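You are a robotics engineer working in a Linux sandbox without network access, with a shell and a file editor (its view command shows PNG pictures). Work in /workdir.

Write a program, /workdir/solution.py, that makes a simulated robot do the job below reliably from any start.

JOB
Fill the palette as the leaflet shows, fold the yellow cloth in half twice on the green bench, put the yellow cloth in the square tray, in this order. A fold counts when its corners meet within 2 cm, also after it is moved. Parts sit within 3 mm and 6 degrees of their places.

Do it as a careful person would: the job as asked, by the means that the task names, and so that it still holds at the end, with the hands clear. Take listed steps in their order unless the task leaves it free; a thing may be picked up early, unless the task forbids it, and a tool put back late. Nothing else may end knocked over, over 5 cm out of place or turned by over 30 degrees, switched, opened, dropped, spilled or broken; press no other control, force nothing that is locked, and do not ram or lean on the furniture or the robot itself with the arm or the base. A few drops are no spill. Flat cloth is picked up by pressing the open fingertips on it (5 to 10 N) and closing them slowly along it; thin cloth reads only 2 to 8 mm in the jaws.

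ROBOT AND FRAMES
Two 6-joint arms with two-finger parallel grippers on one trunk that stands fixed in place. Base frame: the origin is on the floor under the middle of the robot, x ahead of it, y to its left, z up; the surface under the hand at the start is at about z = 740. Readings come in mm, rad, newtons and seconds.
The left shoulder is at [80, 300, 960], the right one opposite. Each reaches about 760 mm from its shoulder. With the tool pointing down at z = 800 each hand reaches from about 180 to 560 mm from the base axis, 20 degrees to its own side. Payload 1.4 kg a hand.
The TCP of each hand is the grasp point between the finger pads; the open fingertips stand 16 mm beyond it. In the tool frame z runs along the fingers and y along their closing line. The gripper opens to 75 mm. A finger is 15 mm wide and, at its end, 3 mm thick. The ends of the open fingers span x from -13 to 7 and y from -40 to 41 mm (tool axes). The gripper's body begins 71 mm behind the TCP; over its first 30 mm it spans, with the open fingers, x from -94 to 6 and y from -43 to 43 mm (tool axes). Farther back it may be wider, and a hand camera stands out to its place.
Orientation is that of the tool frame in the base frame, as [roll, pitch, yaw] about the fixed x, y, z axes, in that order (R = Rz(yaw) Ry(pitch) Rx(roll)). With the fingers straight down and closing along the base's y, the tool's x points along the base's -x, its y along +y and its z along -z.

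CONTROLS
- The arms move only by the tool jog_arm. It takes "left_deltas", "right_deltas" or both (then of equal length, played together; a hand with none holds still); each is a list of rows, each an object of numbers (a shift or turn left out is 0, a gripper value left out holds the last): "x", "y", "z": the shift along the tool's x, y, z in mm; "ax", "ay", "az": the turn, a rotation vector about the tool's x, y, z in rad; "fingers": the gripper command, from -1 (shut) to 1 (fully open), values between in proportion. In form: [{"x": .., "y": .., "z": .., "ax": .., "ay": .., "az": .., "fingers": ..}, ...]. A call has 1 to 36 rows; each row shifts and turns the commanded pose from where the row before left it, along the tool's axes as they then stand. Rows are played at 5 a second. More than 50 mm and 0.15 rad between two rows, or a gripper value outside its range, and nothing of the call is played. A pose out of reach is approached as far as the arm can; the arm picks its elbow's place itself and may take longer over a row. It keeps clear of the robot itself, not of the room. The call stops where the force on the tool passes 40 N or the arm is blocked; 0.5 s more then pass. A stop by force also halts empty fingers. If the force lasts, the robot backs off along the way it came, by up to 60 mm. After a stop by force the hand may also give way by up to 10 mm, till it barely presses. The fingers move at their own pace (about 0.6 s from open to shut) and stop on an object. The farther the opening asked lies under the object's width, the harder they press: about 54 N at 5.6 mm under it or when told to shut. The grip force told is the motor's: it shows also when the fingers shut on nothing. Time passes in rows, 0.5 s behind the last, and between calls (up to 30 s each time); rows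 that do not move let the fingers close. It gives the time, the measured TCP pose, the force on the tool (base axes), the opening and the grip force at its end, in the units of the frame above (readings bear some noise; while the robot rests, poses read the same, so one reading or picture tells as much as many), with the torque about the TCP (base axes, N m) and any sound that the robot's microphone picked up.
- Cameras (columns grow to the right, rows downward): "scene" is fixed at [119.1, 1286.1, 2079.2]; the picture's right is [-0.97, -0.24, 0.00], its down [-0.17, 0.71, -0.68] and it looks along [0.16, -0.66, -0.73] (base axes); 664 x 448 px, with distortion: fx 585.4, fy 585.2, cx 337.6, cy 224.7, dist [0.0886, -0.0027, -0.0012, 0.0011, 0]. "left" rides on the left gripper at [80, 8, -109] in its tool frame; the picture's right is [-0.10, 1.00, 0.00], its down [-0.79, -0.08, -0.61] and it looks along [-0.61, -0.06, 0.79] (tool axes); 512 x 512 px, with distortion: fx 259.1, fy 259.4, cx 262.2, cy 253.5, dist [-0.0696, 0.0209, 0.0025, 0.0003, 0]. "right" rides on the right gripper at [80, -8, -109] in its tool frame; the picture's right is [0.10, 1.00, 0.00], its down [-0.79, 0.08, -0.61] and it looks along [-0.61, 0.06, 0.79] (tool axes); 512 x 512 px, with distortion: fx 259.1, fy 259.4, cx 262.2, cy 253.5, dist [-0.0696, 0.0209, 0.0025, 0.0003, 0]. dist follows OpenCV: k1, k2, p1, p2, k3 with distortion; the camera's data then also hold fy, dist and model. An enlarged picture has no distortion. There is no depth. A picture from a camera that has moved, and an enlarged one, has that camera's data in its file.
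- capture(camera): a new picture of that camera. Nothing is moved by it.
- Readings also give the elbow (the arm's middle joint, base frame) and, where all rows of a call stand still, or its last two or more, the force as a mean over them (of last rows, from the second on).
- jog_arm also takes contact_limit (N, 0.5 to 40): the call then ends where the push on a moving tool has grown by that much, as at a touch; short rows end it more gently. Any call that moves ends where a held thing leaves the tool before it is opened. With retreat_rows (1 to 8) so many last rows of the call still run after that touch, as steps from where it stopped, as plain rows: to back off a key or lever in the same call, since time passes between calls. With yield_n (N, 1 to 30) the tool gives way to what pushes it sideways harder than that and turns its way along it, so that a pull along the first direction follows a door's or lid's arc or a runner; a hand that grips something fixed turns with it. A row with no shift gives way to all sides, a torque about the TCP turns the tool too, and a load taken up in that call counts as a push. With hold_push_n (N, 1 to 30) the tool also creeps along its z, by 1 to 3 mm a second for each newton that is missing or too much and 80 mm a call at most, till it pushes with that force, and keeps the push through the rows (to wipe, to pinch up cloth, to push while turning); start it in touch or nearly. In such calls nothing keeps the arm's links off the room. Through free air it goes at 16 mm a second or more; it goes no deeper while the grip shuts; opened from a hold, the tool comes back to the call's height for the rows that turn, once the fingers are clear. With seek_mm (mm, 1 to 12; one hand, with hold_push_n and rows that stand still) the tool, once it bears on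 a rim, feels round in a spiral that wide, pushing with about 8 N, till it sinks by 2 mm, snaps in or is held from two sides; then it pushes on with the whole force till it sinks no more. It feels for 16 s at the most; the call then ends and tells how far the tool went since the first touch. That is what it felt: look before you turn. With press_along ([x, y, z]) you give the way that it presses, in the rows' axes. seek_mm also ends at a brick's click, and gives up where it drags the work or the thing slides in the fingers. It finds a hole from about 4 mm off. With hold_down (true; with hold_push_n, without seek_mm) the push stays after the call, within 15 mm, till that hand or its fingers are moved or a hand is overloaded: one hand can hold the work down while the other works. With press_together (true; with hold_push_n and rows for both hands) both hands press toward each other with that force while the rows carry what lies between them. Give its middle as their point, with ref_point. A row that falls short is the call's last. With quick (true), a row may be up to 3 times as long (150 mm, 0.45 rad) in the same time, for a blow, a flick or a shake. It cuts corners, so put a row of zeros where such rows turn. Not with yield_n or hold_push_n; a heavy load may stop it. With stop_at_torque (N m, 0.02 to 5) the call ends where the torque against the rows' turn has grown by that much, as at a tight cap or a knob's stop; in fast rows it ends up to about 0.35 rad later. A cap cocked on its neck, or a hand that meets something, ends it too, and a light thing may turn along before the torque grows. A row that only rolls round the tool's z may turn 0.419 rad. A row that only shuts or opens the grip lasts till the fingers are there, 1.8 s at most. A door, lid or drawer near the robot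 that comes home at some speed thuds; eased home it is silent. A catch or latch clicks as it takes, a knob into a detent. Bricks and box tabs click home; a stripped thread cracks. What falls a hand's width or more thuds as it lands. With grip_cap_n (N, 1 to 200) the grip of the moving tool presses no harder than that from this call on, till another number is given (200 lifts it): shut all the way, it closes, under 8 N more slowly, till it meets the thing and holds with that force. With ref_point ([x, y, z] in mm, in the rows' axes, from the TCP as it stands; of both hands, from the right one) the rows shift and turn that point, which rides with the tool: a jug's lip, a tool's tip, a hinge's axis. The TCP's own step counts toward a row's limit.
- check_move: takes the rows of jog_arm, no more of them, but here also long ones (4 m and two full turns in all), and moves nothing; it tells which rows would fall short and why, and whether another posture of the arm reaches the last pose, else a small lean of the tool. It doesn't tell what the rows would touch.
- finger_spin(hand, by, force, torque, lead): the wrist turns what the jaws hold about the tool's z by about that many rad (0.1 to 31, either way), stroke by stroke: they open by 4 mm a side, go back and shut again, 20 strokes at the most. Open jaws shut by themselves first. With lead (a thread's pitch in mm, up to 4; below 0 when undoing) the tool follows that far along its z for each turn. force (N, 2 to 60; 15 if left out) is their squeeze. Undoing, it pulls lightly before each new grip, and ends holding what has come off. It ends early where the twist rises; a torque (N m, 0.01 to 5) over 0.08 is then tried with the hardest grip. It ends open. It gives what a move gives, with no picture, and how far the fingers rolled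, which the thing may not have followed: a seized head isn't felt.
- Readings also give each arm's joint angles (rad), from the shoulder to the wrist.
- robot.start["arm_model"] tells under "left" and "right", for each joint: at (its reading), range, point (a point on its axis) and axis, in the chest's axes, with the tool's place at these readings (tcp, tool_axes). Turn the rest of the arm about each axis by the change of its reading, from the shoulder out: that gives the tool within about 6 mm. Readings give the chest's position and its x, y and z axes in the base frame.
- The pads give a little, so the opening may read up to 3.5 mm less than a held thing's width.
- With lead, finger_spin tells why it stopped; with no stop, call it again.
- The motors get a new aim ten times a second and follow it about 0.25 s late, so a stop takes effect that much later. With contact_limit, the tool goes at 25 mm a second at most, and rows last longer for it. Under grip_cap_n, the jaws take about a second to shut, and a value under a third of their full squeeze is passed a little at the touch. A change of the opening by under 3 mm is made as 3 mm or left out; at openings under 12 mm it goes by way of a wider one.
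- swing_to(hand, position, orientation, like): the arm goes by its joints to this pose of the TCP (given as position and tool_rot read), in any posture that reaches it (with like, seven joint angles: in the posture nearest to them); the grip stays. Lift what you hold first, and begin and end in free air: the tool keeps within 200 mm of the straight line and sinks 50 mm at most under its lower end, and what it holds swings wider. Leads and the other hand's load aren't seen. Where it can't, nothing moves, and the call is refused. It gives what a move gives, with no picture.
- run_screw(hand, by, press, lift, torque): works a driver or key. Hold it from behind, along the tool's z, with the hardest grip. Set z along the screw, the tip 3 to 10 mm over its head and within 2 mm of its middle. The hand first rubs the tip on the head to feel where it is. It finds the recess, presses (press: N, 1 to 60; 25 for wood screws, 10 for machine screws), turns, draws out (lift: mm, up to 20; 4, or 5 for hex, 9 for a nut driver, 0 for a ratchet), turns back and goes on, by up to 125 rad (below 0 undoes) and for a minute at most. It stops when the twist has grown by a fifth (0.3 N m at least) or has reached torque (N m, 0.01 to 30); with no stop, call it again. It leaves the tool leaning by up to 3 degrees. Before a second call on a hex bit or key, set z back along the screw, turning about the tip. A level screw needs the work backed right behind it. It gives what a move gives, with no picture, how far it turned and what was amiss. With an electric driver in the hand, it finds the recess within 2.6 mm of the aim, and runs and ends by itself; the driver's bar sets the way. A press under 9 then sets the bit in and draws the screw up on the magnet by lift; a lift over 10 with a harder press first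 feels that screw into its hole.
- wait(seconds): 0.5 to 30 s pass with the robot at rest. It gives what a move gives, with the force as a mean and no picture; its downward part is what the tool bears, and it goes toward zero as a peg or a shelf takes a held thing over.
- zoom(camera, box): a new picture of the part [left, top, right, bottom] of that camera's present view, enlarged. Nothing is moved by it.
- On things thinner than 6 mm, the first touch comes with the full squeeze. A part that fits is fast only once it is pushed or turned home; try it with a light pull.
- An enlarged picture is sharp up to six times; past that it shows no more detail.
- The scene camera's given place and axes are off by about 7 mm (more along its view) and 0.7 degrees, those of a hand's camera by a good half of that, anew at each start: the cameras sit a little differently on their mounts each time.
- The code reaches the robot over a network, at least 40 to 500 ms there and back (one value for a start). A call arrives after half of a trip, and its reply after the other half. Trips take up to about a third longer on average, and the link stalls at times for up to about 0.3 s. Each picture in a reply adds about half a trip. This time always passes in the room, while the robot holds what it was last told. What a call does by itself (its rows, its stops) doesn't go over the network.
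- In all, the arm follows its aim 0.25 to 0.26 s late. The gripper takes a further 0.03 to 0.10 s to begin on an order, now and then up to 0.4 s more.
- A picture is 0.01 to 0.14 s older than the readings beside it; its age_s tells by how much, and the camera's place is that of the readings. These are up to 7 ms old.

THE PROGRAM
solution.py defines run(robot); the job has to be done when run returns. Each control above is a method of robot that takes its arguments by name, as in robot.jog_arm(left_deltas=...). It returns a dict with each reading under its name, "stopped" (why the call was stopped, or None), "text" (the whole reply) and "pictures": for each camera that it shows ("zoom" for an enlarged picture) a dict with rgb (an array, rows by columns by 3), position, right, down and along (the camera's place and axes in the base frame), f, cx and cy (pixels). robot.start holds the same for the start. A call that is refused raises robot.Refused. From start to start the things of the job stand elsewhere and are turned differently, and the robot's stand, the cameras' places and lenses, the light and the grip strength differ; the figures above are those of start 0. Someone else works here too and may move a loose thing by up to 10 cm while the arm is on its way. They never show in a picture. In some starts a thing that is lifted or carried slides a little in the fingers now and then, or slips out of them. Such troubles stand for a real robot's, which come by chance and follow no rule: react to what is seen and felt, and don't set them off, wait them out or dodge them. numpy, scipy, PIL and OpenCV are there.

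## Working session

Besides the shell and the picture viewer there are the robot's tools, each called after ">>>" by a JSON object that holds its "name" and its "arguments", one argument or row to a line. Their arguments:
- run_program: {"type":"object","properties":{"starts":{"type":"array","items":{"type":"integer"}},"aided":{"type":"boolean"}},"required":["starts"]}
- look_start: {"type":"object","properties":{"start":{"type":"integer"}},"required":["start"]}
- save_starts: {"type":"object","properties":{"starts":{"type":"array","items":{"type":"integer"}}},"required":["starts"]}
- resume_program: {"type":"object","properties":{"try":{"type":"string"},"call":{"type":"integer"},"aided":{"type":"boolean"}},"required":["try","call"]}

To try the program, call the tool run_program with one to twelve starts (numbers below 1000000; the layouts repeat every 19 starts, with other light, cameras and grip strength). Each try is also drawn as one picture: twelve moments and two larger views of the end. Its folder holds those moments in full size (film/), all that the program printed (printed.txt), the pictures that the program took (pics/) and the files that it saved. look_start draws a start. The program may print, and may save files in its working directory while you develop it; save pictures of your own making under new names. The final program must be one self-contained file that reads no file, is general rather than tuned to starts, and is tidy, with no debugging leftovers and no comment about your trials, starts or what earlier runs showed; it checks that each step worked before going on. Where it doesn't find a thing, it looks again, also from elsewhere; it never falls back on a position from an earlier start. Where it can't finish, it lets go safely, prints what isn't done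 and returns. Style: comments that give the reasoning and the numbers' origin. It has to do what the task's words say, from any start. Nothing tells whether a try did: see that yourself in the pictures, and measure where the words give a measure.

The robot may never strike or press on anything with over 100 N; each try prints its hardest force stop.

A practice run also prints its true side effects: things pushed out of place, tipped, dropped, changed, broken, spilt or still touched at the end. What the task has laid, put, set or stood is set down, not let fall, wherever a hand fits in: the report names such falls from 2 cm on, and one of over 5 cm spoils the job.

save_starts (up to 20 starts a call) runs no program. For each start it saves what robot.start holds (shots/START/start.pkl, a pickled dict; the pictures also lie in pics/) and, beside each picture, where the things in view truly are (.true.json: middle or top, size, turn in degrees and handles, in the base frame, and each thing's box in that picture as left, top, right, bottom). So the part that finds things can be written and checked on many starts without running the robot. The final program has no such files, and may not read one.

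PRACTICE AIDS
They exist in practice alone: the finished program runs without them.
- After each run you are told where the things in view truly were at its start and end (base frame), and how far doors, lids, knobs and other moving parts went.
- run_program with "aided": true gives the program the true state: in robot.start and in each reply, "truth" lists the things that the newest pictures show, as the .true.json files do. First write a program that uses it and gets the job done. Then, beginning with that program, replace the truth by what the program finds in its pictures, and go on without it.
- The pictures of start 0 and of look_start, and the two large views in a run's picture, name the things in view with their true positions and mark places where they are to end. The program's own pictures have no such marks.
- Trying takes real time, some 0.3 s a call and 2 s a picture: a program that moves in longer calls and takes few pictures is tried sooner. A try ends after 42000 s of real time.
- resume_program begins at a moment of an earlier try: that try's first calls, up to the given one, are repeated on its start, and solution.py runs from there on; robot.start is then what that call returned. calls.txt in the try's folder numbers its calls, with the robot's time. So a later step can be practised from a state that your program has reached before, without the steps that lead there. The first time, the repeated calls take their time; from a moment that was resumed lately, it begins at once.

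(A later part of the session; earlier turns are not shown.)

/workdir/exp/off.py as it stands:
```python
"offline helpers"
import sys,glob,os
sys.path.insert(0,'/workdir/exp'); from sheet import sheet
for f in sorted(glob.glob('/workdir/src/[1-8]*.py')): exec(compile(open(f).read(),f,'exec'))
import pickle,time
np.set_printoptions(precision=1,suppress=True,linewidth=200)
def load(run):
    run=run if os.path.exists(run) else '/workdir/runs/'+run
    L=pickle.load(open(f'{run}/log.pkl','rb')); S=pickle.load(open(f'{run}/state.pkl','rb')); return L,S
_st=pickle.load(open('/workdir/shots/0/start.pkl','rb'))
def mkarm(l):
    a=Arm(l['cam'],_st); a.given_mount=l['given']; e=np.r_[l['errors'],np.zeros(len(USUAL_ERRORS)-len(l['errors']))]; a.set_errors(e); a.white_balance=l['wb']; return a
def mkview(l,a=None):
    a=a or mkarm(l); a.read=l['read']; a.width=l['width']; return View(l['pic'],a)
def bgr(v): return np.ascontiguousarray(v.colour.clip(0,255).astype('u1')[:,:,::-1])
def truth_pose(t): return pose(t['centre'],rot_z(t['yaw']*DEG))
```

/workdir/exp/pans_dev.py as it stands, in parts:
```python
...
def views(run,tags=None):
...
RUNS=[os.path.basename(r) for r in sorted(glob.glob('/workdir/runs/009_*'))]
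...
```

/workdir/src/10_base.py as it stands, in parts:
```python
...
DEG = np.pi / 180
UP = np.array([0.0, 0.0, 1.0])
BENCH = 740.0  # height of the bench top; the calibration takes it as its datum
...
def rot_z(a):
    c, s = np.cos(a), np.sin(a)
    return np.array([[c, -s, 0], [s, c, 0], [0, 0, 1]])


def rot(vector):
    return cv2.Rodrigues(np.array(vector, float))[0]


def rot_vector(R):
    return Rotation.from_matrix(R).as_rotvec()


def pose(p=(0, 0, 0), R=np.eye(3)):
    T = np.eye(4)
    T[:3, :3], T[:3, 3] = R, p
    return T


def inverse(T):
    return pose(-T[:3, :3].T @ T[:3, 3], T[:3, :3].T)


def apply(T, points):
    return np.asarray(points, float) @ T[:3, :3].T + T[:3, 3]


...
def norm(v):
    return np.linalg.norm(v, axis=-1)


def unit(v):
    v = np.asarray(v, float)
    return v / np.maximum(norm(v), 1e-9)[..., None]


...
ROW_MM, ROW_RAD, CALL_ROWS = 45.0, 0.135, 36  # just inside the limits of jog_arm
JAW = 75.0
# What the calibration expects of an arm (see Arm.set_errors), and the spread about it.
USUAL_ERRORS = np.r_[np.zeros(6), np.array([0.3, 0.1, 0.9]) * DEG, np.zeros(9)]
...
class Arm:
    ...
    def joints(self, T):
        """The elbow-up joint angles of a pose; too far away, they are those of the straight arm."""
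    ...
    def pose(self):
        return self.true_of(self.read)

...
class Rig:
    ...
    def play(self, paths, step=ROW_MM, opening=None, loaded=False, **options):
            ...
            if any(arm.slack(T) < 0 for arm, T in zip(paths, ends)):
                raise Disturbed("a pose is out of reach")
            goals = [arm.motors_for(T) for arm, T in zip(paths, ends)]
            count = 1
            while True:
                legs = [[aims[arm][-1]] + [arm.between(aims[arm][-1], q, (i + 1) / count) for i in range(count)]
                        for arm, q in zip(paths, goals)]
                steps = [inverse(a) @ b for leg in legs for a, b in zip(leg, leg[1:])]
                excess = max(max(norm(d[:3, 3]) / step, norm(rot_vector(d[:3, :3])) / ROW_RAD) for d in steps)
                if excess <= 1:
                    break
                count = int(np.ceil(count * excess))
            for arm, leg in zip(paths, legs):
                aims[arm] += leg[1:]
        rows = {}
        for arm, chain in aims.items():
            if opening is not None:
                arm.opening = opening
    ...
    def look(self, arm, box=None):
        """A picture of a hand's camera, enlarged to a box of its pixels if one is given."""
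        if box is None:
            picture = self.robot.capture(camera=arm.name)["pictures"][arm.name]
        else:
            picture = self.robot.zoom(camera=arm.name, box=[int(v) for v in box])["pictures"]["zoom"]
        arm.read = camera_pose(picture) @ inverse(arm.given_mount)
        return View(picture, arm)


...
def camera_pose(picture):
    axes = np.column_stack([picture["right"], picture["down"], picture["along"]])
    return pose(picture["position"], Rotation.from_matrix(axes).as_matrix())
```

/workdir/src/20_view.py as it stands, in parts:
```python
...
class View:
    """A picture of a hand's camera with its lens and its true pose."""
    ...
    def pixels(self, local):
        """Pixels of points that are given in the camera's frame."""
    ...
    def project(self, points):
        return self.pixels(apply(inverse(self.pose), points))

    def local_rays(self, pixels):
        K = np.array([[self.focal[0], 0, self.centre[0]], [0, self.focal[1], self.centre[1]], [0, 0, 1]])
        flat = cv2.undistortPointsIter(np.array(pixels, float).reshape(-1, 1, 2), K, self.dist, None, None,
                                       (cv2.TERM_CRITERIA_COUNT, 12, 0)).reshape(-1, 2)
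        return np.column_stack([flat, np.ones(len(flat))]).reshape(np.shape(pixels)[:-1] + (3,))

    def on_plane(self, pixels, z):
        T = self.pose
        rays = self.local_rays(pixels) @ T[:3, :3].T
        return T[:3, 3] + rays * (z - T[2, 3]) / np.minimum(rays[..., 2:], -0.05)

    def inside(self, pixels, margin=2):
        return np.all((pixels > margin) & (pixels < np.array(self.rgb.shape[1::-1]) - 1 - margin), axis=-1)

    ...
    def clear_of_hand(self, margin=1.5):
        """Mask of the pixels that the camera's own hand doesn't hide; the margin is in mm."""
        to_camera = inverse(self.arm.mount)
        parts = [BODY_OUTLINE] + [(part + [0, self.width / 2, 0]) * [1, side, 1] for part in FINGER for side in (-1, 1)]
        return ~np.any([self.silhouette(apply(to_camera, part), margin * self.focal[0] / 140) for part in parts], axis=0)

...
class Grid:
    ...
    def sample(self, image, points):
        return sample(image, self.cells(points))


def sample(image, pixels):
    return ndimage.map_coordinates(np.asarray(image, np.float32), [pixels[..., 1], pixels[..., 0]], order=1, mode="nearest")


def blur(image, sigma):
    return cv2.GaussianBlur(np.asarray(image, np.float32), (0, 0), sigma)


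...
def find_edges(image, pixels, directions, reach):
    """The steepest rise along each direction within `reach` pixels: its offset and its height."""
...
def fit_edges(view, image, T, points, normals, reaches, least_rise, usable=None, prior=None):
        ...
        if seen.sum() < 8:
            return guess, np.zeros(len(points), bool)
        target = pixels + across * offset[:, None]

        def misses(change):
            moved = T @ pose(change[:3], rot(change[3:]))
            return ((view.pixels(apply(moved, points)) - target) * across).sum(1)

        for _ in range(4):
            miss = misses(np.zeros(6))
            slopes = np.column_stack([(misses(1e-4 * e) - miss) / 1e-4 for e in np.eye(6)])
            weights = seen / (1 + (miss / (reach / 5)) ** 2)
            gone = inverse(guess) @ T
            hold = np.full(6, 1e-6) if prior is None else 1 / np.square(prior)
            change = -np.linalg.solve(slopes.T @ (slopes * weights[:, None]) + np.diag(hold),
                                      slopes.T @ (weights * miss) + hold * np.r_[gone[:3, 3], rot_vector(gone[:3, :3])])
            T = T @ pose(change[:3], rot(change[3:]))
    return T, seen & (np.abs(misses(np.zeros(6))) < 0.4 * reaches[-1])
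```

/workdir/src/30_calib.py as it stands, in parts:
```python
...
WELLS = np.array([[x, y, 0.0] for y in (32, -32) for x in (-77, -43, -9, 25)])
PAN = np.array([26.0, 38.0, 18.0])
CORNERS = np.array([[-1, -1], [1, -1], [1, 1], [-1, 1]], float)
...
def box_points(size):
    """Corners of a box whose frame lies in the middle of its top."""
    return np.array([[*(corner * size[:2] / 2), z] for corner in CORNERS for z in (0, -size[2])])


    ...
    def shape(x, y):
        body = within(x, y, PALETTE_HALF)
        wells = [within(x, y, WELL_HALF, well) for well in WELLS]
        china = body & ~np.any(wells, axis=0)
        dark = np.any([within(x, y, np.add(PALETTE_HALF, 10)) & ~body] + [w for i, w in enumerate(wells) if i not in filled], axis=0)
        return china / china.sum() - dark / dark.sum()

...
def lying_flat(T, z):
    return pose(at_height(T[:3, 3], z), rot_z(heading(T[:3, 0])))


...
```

View /workdir/v/a.png

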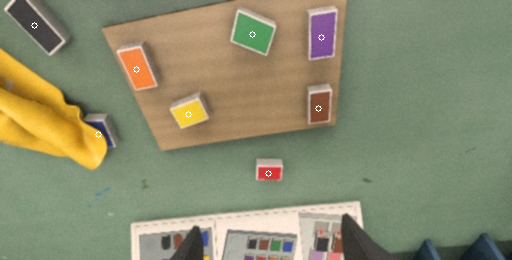

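```bash
cd /workdir; cat > src/40_pans.py <<'E'


# ------------------------------------------------------------------ finding the pans

# What the leaflet shows: the wells' colours in the order of WELLS (the far row first, each row
# ending at the mixing dishes), and the order of its numbered steps.
WELL_COLOURS = ["yellow", "orange", "red", "purple", "blue", "green", "brown", "black"]
STEPS = ["orange", "yellow", "purple", "red", "green", "blue", "black", "brown"]
# A pan's frame lies in the middle of its white top; the paint is a slab on that.
PAINT_HALF, PAINT_HEIGHT = np.array([11.5, 17.5]), 1.0
PAINT_CORNERS = np.column_stack([CORNERS * PAINT_HALF, np.full(4, PAINT_HEIGHT)])
BOARD = BENCH + 9  # top of the board that some pans stand on
# The paints under white light: hue in degrees, and saturation.
PAINTS = {"red": (0, 0.70), "brown": (21, 0.60), "orange": (24, 0.75), "yellow": (50, 0.80),
          "green": (130, 0.48), "blue": (226, 0.66), "purple": (280, 0.52)}


def hue_and_saturation(colour):
    hsv = cv2.cvtColor(np.asarray(colour, np.float32).reshape(-1, 1, 3), cv2.COLOR_RGB2HSV).reshape(np.shape(colour))
    return hsv[..., 0], hsv[..., 1]
E
cd exp; python3 - <<'E'
from pans_dev import *
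for r in RUNS:
    V,pal=views(r); o=[]
    for p,v in zip(V[3:],V[4:]):
        t=v.truth[v.tag+' paint pan']
        if t['tilt']>10 or v.tag in('black','yellow','brown','orange'): continue
        h,s=hue_and_saturation(blur(v.colour,1)); m=(abs((h-PAINTS[v.tag][0]+180)%360-180)<12)&(s>.35)
        lab,n=ndimage.label(m)
        if not n: continue
        k=np.bincount(lab[m]).argmax(); c=np.array(ndimage.center_of_mass(lab==k))[::-1]
        e=v.on_plane(c,t['centre'][2]+10)-t['centre']
        o.append(f"{abs(v.arm.joints(v.read)-p.arm.joints(p.read))[1:4].max()/DEG:.0f}:{e[:2].round().astype(int).tolist()}")
    c=open(f'/workdir/runs/{r}/calls.txt').read().split('\n')[-3:-1]; print(r[9:],round(float(c[1].split()[1])-float(c[0].split()[1]),1),*o)
E
```

```text
1 0.2 34:[-13, 10] 34:[28, 9] 52:[-19, -3] 11:[-3, 3]
10 0.1 37:[0, -1] 13:[0, -3] 18:[2, 0] 6:[2, 0]
13 0.1 38:[-1, 2] 20:[-1, 2] 50:[0, 4] 11:[-1, 4]
15 0.4 41:[-1, 3] 29:[0, 3] 18:[-1, 3] 28:[-1, 5]
3 0.2 4:[2, 2] 33:[-3, 2] 8:[0, 3]
30 0.1 31:[0, 1] 68:[2, 3]
4 0.2 32:[-1, 1] 46:[14, 1] 67:[0, 3]
9 0.2 31:[2, 3] 6:[1, 1] 18:[2, 3] 28:[2, 4]
```

```bash
cd /workdir; python3 - <<'E'
s=open('src/10_base.py').read()
i=s.index("        if box is None:\n            picture = self.robot.capture"); j=s.index("        return View(picture, arm)")
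s=s[:i]+'''        for _ in range(4):
            if box is None:
                picture = self.robot.capture(camera=arm.name)["pictures"][arm.name]
            else:
                picture = self.robot.zoom(camera=arm.name, box=[int(v) for v in box])["pictures"]["zoom"]
            before, arm.read = arm.read, camera_pose(picture) @ inverse(arm.given_mount)
            # A picture is older than its pose, so it only counts if the arm has been at rest.
            if norm(arm.read[:3, 3] - before[:3, 3]) < 0.6:
                break
'''+s[j:]
s=s.replace('''                excess = max(max(norm(d[:3, 3]) / step, norm(rot_vector(d[:3, :3])) / ROW_RAD) for d in steps)
''','''                turns = [np.abs(np.diff([arm.joints(T) for T in leg], axis=0)).max() for arm, leg in zip(paths, legs)]
                excess = max(max(norm(d[:3, 3]) / step, norm(rot_vector(d[:3, :3])) / ROW_RAD) for d in steps)
                excess = max(excess, min(max(turns) / ROW_JOINT, 30 / count))
''')
s=s.replace("JAW = 75.0\n","ROW_JOINT = 0.16  # what a joint follows in one row without falling behind\nJAW = 75.0\n")
open('src/10_base.py','w').write(s)
E
cat >> src/40_pans.py <<'E'


def paint_masks(view):
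    """Masks that may hold a paint, with the paints' name; the limits vary, since the light does."""
    colour = blur(view.colour, 0.8)
    hue, saturation = hue_and_saturation(colour)
    for name, (middle, usual) in PAINTS.items():
        in_hue = np.abs((hue - middle + 180) % 360 - 180) < (18 if middle > 90 else 10)
        for share in (0.62, 0.8):
            yield name, in_hue & (saturation > share * usual)
    grey = np.ptp(colour, axis=2) < 8 + 0.06 * colour[..., 1]
    for limit in (60, 85, 115, 150):
        yield "black", grey & (colour[..., 1] < limit)


def sharp_outline(view, contour, inner):
    """Points where the picture leaves the colour `inner`, near a convex contour."""
    hull = cv2.convexHull(contour)[:, 0].astype(float)
    closed = np.vstack([hull, hull[:1]])
    run = np.r_[0, np.cumsum(norm(np.diff(closed, axis=0)))]
    points = np.column_stack([np.interp(np.linspace(0, run[-1], 80, endpoint=False), run, closed[:, k]) for k in (0, 1)])
    outward = unit(np.roll(points, -2, axis=0) - np.roll(points, 2, axis=0))[:, ::-1] * [1, -1]
    outward *= np.sign(((points - points.mean(0)) * outward).sum(1))[:, None]
    offset, _ = find_edges(blur(norm(view.colour - inner), 0.6), points, outward, max(2.0, run[-1] / 130))
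    return points + outward * offset[:, None]


def outline_misses(view, T, model, outline):
    """How far (mm) points of an outline lie outside that of a convex body at T in the camera's frame."""
    hull = cv2.convexHull(view.pixels(apply(T, model)).astype(np.float32), returnPoints=False)[:, 0]
    corners = view.pixels(apply(T, model))[hull]
    outward = unit(np.roll(corners, -1, axis=0) - corners)[:, ::-1] * [1, -1]
    return (outline @ outward.T - (corners * outward).sum(1)).max(1) * T[2, 3] / view.focal[0]


def fit_outline(view, guess, model, outline, level_only=False):
    """The pose (base frame) at which a body has that outline, and the mean miss in mm."""
    to_camera = inverse(view.pose)

    def moved(x):
        x = np.array([x[0], x[1], 0, 0, 0, x[2]]) if level_only else x
        return pose(guess[:3, 3] + x[:3], rot(x[3:] / 20) @ guess[:3, :3])

    def misses(x):
        return outline_misses(view, to_camera @ moved(x - 100), model, outline)

    fit = least_squares(misses, np.full(3 if level_only else 6, 100.0), loss="soft_l1", f_scale=0.15, diff_step=1e-5, max_nfev=40)
    return moved(fit.x - 100), np.minimum(np.abs(fit.fun), 2).mean()


def tilt(T):
    return np.arccos(np.clip(T[2, 2], -1, 1))


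def paint_pose(view, outline):
    """The pose of the pan whose paint has that outline, and the mean miss."""
    quad = cv2.convexHull(outline.astype(np.float32))
    for slack in np.arange(0.01, 0.2, 0.01):
        corners = cv2.approxPolyDP(quad, slack * cv2.arcLength(quad, True), True)[:, 0]
        if len(corners) <= 4:
            break
    if len(corners) != 4:
        return None, np.inf
    # Which sides are the long ones, and which way the face slopes, is settled by the best fit.
    fits = []
    for first in (0, 1):
        rays = view.local_rays(np.roll(corners[::-1], first, axis=0))[:, :2].copy()
        flat = np.column_stack([CORNERS * PAINT_HALF, np.zeros(4)])
        for turn, shift in zip(*cv2.solvePnPGeneric(flat, rays, np.eye(3), None, flags=cv2.SOLVEPNP_IPPE)[1:3]):
            if np.isfinite(turn).all():
                fits.append(fit_outline(view, view.pose @ pose(shift[:, 0], rot(turn[:, 0])), PAINT, outline))
    return min(fits, key=lambda fit: fit[1], default=(None, np.inf))


def paint_patches(view):
    """Four-sided patches of a paint's colour and about its size: (name, outline)."""
    clear, found = view.clear_of_hand(0), []
    for name, mask in paint_masks(view):
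        mask = cv2.morphologyEx(mask.astype(np.uint8), cv2.MORPH_OPEN, np.ones((3, 3), np.uint8))
        for contour in cv2.findContours(mask, cv2.RETR_LIST, cv2.CHAIN_APPROX_NONE)[0]:
            area, middle = cv2.contourArea(contour), contour[:, 0].mean(0)
            if area < 40 or area < 0.9 * cv2.contourArea(cv2.convexHull(contour)) or not view.inside(contour[:, 0]).all():
                continue
            scale = view.focal[0] / apply(inverse(view.pose), view.on_plane(middle, BENCH + 25))[2]  # pixels a mm
            if not 150 < area / scale ** 2 < 1500 or not sample(clear, middle[None])[0] or not sample(mask, middle[None])[0]:
                continue
            if all(norm(middle - outline.mean(0)) > 6 * scale for _, outline in found):
                inner = np.median(view.colour[cv2.drawContours(np.zeros_like(mask), [contour], 0, 1, -1) > 0], axis=0)
                outline = sharp_outline(view, contour, inner)
                rim = outline + unit(outline - middle) * max(1.0, 0.9 * scale)
                white = np.percentile(sample(view.colour.min(2), rim), 75)
                # Brown is a dark orange, and black a dark grey: both are told by the white beside them.
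                if name in ("brown", "orange"):
                    name = "orange" if inner[0] > 0.92 * white else "brown"
                if white > 1.5 * inner.min():
                    found.append((name, outline))
                    PROBE.append((name, inner, white))
    return found
E
python3 - <<'E'
s=open('/workdir/src/40_pans.py').read()
s=s.replace('''PAINT_HALF, PAINT_HEIGHT = np.array([11.5, 17.5]), 1.0
PAINT_CORNERS = np.column_stack([CORNERS * PAINT_HALF, np.full(4, PAINT_HEIGHT)])
''','''PAINT_HALF = np.array([11.5, 17.5])
PAINT = box_points(np.r_[2 * PAINT_HALF, 1.0]) + UP
''')
open('/workdir/src/40_pans.py','w').write(s)
E
cd exp; cat > an8.py <<'E'
from pans_dev import *
import off
off.PROBE=PROBE=[]
D=[]
for r in RUNS:
    V,pal=views(r)
    for v in V:
        t0=time.time(); PROBE.clear(); P=paint_patches(v); o=[]
        for (n,ol),(_,inner,white) in zip(P,PROBE):
            T,m=paint_pose(v,ol); c=ol.mean(0)
            tn=min([k for k in v.truth if 'paint' in k],key=lambda k:norm(v.project(np.array(v.truth[k]['centre'])+UP*9)-c)); t=v.truth[tn]
            hit=norm(v.on_plane(c,t['centre'][2]+9)[:2]-t['centre'][:2])<15
            D.append(dict(run=r,i=v.index,zoom=v.tag not in('survey','first'),name=n,true=tn.split()[0] if hit else None,inner=inner,white=white,T=T,miss=m,t=t,ol=ol,pos=v.on_plane(c,758)))
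        if v.tag in WELL_COLOURS and not any(d['i']==v.index and d['run']==r and d['true']==v.tag for d in D): print('missed',r,v.index,v.tag,v.truth[v.tag+' paint pan']['tilt'])
pickle.dump(D,open('pans.pkl','wb'))
for z in (True,False):
    S=[d for d in D if d['zoom']==z and d['true'] and d['T'] is not None]
    E=np.array([[*(apply(d['T'],[0,0,-9])-d['t']['centre']),tilt(d['T'])/DEG-d['t']['tilt'],d['miss']*10] for d in S])
    print('zoom',z,len(S),'median',np.median(E,0),'mad',np.median(abs(E-np.median(E,0)),0),'p95',np.percentile(abs(E),95,axis=0))
    print(' wrong',[(d['run'][9:],d['i'],d['name'],d['true'],round(d['inner'][0]/d['white'],2)) for d in S if d['name']!=d['true']])
    for n in('orange','brown','black'): print(n,np.percentile([d['inner'][0]/d['white'] for d in S if d['true']==n],[0,10,50,90,100]).round(2).tolist())
    F=[d for d in D if d['zoom']==z and not d['true']]; print(' false',len(F),[(d['name'][:3],int(d['pos'][0]),int(d['T'][2,3]) if d['T'] is not None else 0,round(d['miss'],2)) for d in F][:25])
E
time python3 an8.py
```

```text
missed 009_start1 24 blue 0
missed 009_start1 28 red 0
missed 009_start1 29 green 0
missed 009_start1 31 brown 0
missed 009_start10 29 yellow 90
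missed 009_start3 28 yellow 0
missed 009_start3 31 brown 90
missed 009_start30 25 blue 0
zoom True 75 median [ 1.5  2.1 -1.3  0.9  0.3] mad [1.3 1.3 0.7 0.7 0.1] p95 [22.4  5.  41.9 70.5  2.6]
 wrong [('10', 26, 'brown', 'orange', np.float32(0.86))]
orange [0.86, 0.99, 1.08, 1.12, 1.13]
brown [0.45, 0.48, 0.56, 0.65, 0.68]
black [0.22, 0.25, 0.33, 0.37, 0.4]
 false 2 [('red', 620, 771, np.float64(0.03)), ('bro', 527, 778, np.float64(0.02))]
zoom False 189 median [-3.8  3.4  6.4 28.5  1.5] mad [25.4  9.9 39.2 23.7  0.4] p95 [ 87.   63.  109.   81.3   4.5]
 wrong [('1', 21, 'orange', 'brown', np.float32(1.05)), ('1', 22, 'orange', 'brown', np.float32(0.99)), ('10', 0, 'orange', 'brown', np.float32(0.93)), ('10', 21, 'orange', 'brown', np.float32(0.93)), ('30', 0, 'orange', 'brown', np.float32(0.94)), ('30', 21, 'orange', 'brown', np.float32(1.0)), ('30', 22, 'orange', 'brown', np.float32(1.09)), ('9', 21, 'orange', 'brown', np.float32(1.07)), ('9', 22, 'orange', 'brown', np.float32(1.01)), ('9', 23, 'orange', 'brown', np.float32(0.99))]
orange [1.35, 1.4, 1.52, 1.69, 1.72]
brown [0.67, 0.76, 0.9, 1.03, 1.09]
black [0.3, 0.35, 0.46, 0.5, 0.51]
 false 400 [('red', 817, 816, np.float64(0.32)), ('ora', 819, 830, np.float64(0.2)), ('ora', 726, 800, np.float64(0.24)), ('yel', 819, 830, np.float64(0.21)), ('gre', 728, 810, np.float64(0.42)), ('blu', 729, 814, np.float64(0.11)), ('bla', 723, 794, np.float64(0.28)), ('bla', 765, 715, np.float64(0.43)), ('red', 816, 816, np.float64(0.36)), ('ora', 818, 829, np.float64(0.3)), ('ora', 726, 824, np.float64(0.38)), ('yel', 818, 825, np.float64(0.26)), ('gre', 726, 824, np.float64(0.43)), ('blu', 727, 1057, np.float64(0.12)), ('pur', 815, 811, np.float64(0.42)), ('bla', 726, 1056, np.float64(0.13)), ('red', 806, 837, np.float64(0.39)), ('red',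 1264, 937, np.float64(0.37)), ('ora', 807, 828, np.float64(0.32)), ('ora', 845, 760, np.float64(0.49)), ('ora', 791, 835, np.float64(0.24)), ('ora', 722, 1071, np.float64(0.0)), ('ora', 1394, 950, np.float64(0.38)), ('yel', 808, 818, np.float64(0.22)), ('gre', 1232, 927, np.float64(0.55))]
real	1m36.694s
user	1m36.660s
sys	0m0.844s
```

```bash
cd /workdir/exp; cat > an9.py <<'E'
from pans_dev import *
np.set_printoptions(precision=2)
D=pickle.load(open('pans.pkl','rb')); VV={r:{v.index:v for v in views(r)[0]} for r in RUNS}
S=[d for d in D if d['zoom'] and d['true'] and d['T'] is not None]
good=[]
for d in S:
    e=apply(d['T'],[0,0,-9])-d['t']['centre']; dt=tilt(d['T'])/DEG-d['t']['tilt']
    if abs(e[2])>4 or abs(dt)>4: print(d['run'][9:],d['i'],d['name'],d['t']['tilt'],e,round(dt),round(d['miss'],3),d['ol'].mean(0).round())
    elif d['t']['tilt']==0: good.append(d)
for h in (0.3,0.6,1.0,1.5):
  R=[]
  for d in good:
    v=VV[d['run']][d['i']]; T0=lying_flat(d['T'],d['t']['centre'][2]+9); C=inverse(v.pose)
    f=lambda x:outline_misses(v,C@pose(T0[:3,3]+[x[0]-9,x[1]-9,0],rot_z(x[2]/20-.45)@T0[:3,:3]),box_points(np.array([2*x[3],2*x[4],h]))+UP*h,d['ol'])
    s=least_squares(f,[9,9,9,11.5,17.5],loss='soft_l1',f_scale=.1,diff_step=1e-4); R.append([*s.x[3:],abs(s.fun).mean()*10])
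  R=np.array(R); print(h,np.median(R,0),R.std(0))
for n in WELL_COLOURS: print(n,np.median(R[[d['true']==n for d in good]],0),end='; ')
d=[d for d in good if d['name']=='red'][2]; v=VV[d['run']][d['i']]; c=d['ol'].mean(0).astype(int); im=cv2.resize(bgr(v)[c[1]-110:c[1]+110,c[0]-110:c[0]+110],None,fx=4,fy=4,interpolation=cv2.INTER_CUBIC)
for p in d['ol']: cv2.circle(im,tuple(((p-c+110.5)*4).astype(int)),1,(255,0,0),-1)
for p in v.project(apply(d['T'],box_points(PAN))): cv2.circle(im,tuple(((p-c+110.5)*4).astype(int)),3,(0,0,0),-1)
cv2.imwrite('/workdir/v/a.png',im)
E
python3 an9.py
```

```text
1 30 brown 0 [ 0.66  4.15 -4.15] 1 0.021 [248. 443.]
10 28 black 0 [ 8.4   6.79 10.45] 65 0.311 [232. 352.]
13 26 yellow 0 [-14.67 -10.98  40.12] 83 0.445 [410. 431.]
15 24 orange 0 [-63.98  39.25 189.36] 62 0.055 [288. 187.]
30 27 yellow 0 [ 3.59  1.66 -4.52] 0 0.04 [349. 451.]
30 29 brown 0 [-22.01  -4.26  45.98] 83 0.531 [413. 440.]
4 26 yellow 0 [-39.19   0.63  57.83] 42 0.242 [384. 422.]
4 27 yellow 0 [-55.8    4.87 178.38] 112 0.218 [210. 287.]
4 28 blue 0 [11.77  0.96  5.99] 0 0.034 [238. 312.]
9 24 orange 0 [ 8.26 -2.3   0.63] 40 0.131 [243. 287.]
9 27 black 0 [23.17  2.83  7.27] 96 0.392 [238. 325.]
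0.3 [11.5  17.49  0.27] [0.06 0.09 0.31]
0.6 [11.45 17.45  0.27] [0.07 0.09 0.31]
1.0 [11.38 17.38  0.27] [0.09 0.09 0.31]
1.5 [11.3  17.29  0.26] [0.14 0.12 0.31]
yellow [11.22 17.25  0.36]; orange [11.35 17.29  0.26]; red [11.17 17.34  0.27]; purple [11.35 17.27  0.24]; blue [11.21 17.32  0.26]; green [11.25 17.35  0.32]; brown [11.28 17.22  0.21]; black [11.36 17.23  0.25]; 
```

View /workdir/v/a.png

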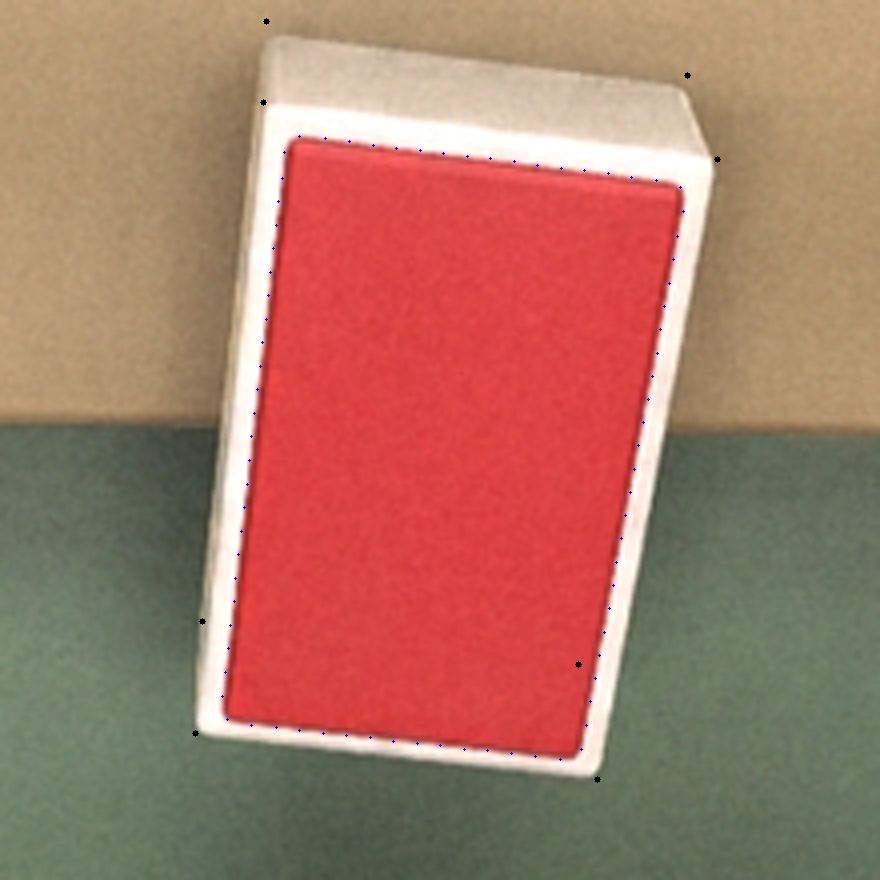

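```bash
cd /workdir; ls; ls src exp cal; wc -l src/*.py exp/*.py
```

```text
__pycache__
cal
exp
mk.sh
pics
runs
shots
solution.py
src
start0
v
cal:
0.pkl
13.pkl
17.pkl
3.pkl
4.pkl
9.pkl

exp:
an1.py
an2.py
an3.py
an4.py
an5.py
an6.py
an7.py
an8.py
an9.py
base.py
cal_004_start0.pkl
cal_004_start9.pkl
cl.py
dev.py
e1.py
e2.py
e3.py
e4.py
e5.py
e6.py
e7.py
e8.py
e9.py
lay.pkl
lay.py
lay2.py
off.py
pal_geo.py
pans.pkl
pans_dev.py
sheet.py
show.py
sight.pkl
t1.py
vis.py

src:
10_base.py
20_view.py
30_calib.py
40_pans.py
  324 src/10_base.py
  163 src/20_view.py
  243 src/30_calib.py
  118 src/40_pans.py
   16 exp/an1.py
   29 exp/an2.py
   16 exp/an3.py
   20 exp/an4.py
   18 exp/an5.py
   12 exp/an6.py
   21 exp/an7.py
   22 exp/an8.py
   21 exp/an9.py
   80 exp/base.py
   36 exp/cl.py
   69 exp/dev.py
   19 exp/e1.py
   23 exp/e2.py
   33 exp/e3.py
   36 exp/e4.py
   26 exp/e5.py
   32 exp/e6.py
   15 exp/e7.py
   36 exp/e8.py
   24 exp/e9.py
    9 exp/lay.py
   20 exp/lay2.py
   16 exp/off.py
   22 exp/pal_geo.py
   26 exp/pans_dev.py
   14 exp/sheet.py
   10 exp/show.py
   13 exp/t1.py
   66 exp/vis.py
 1648 total
```

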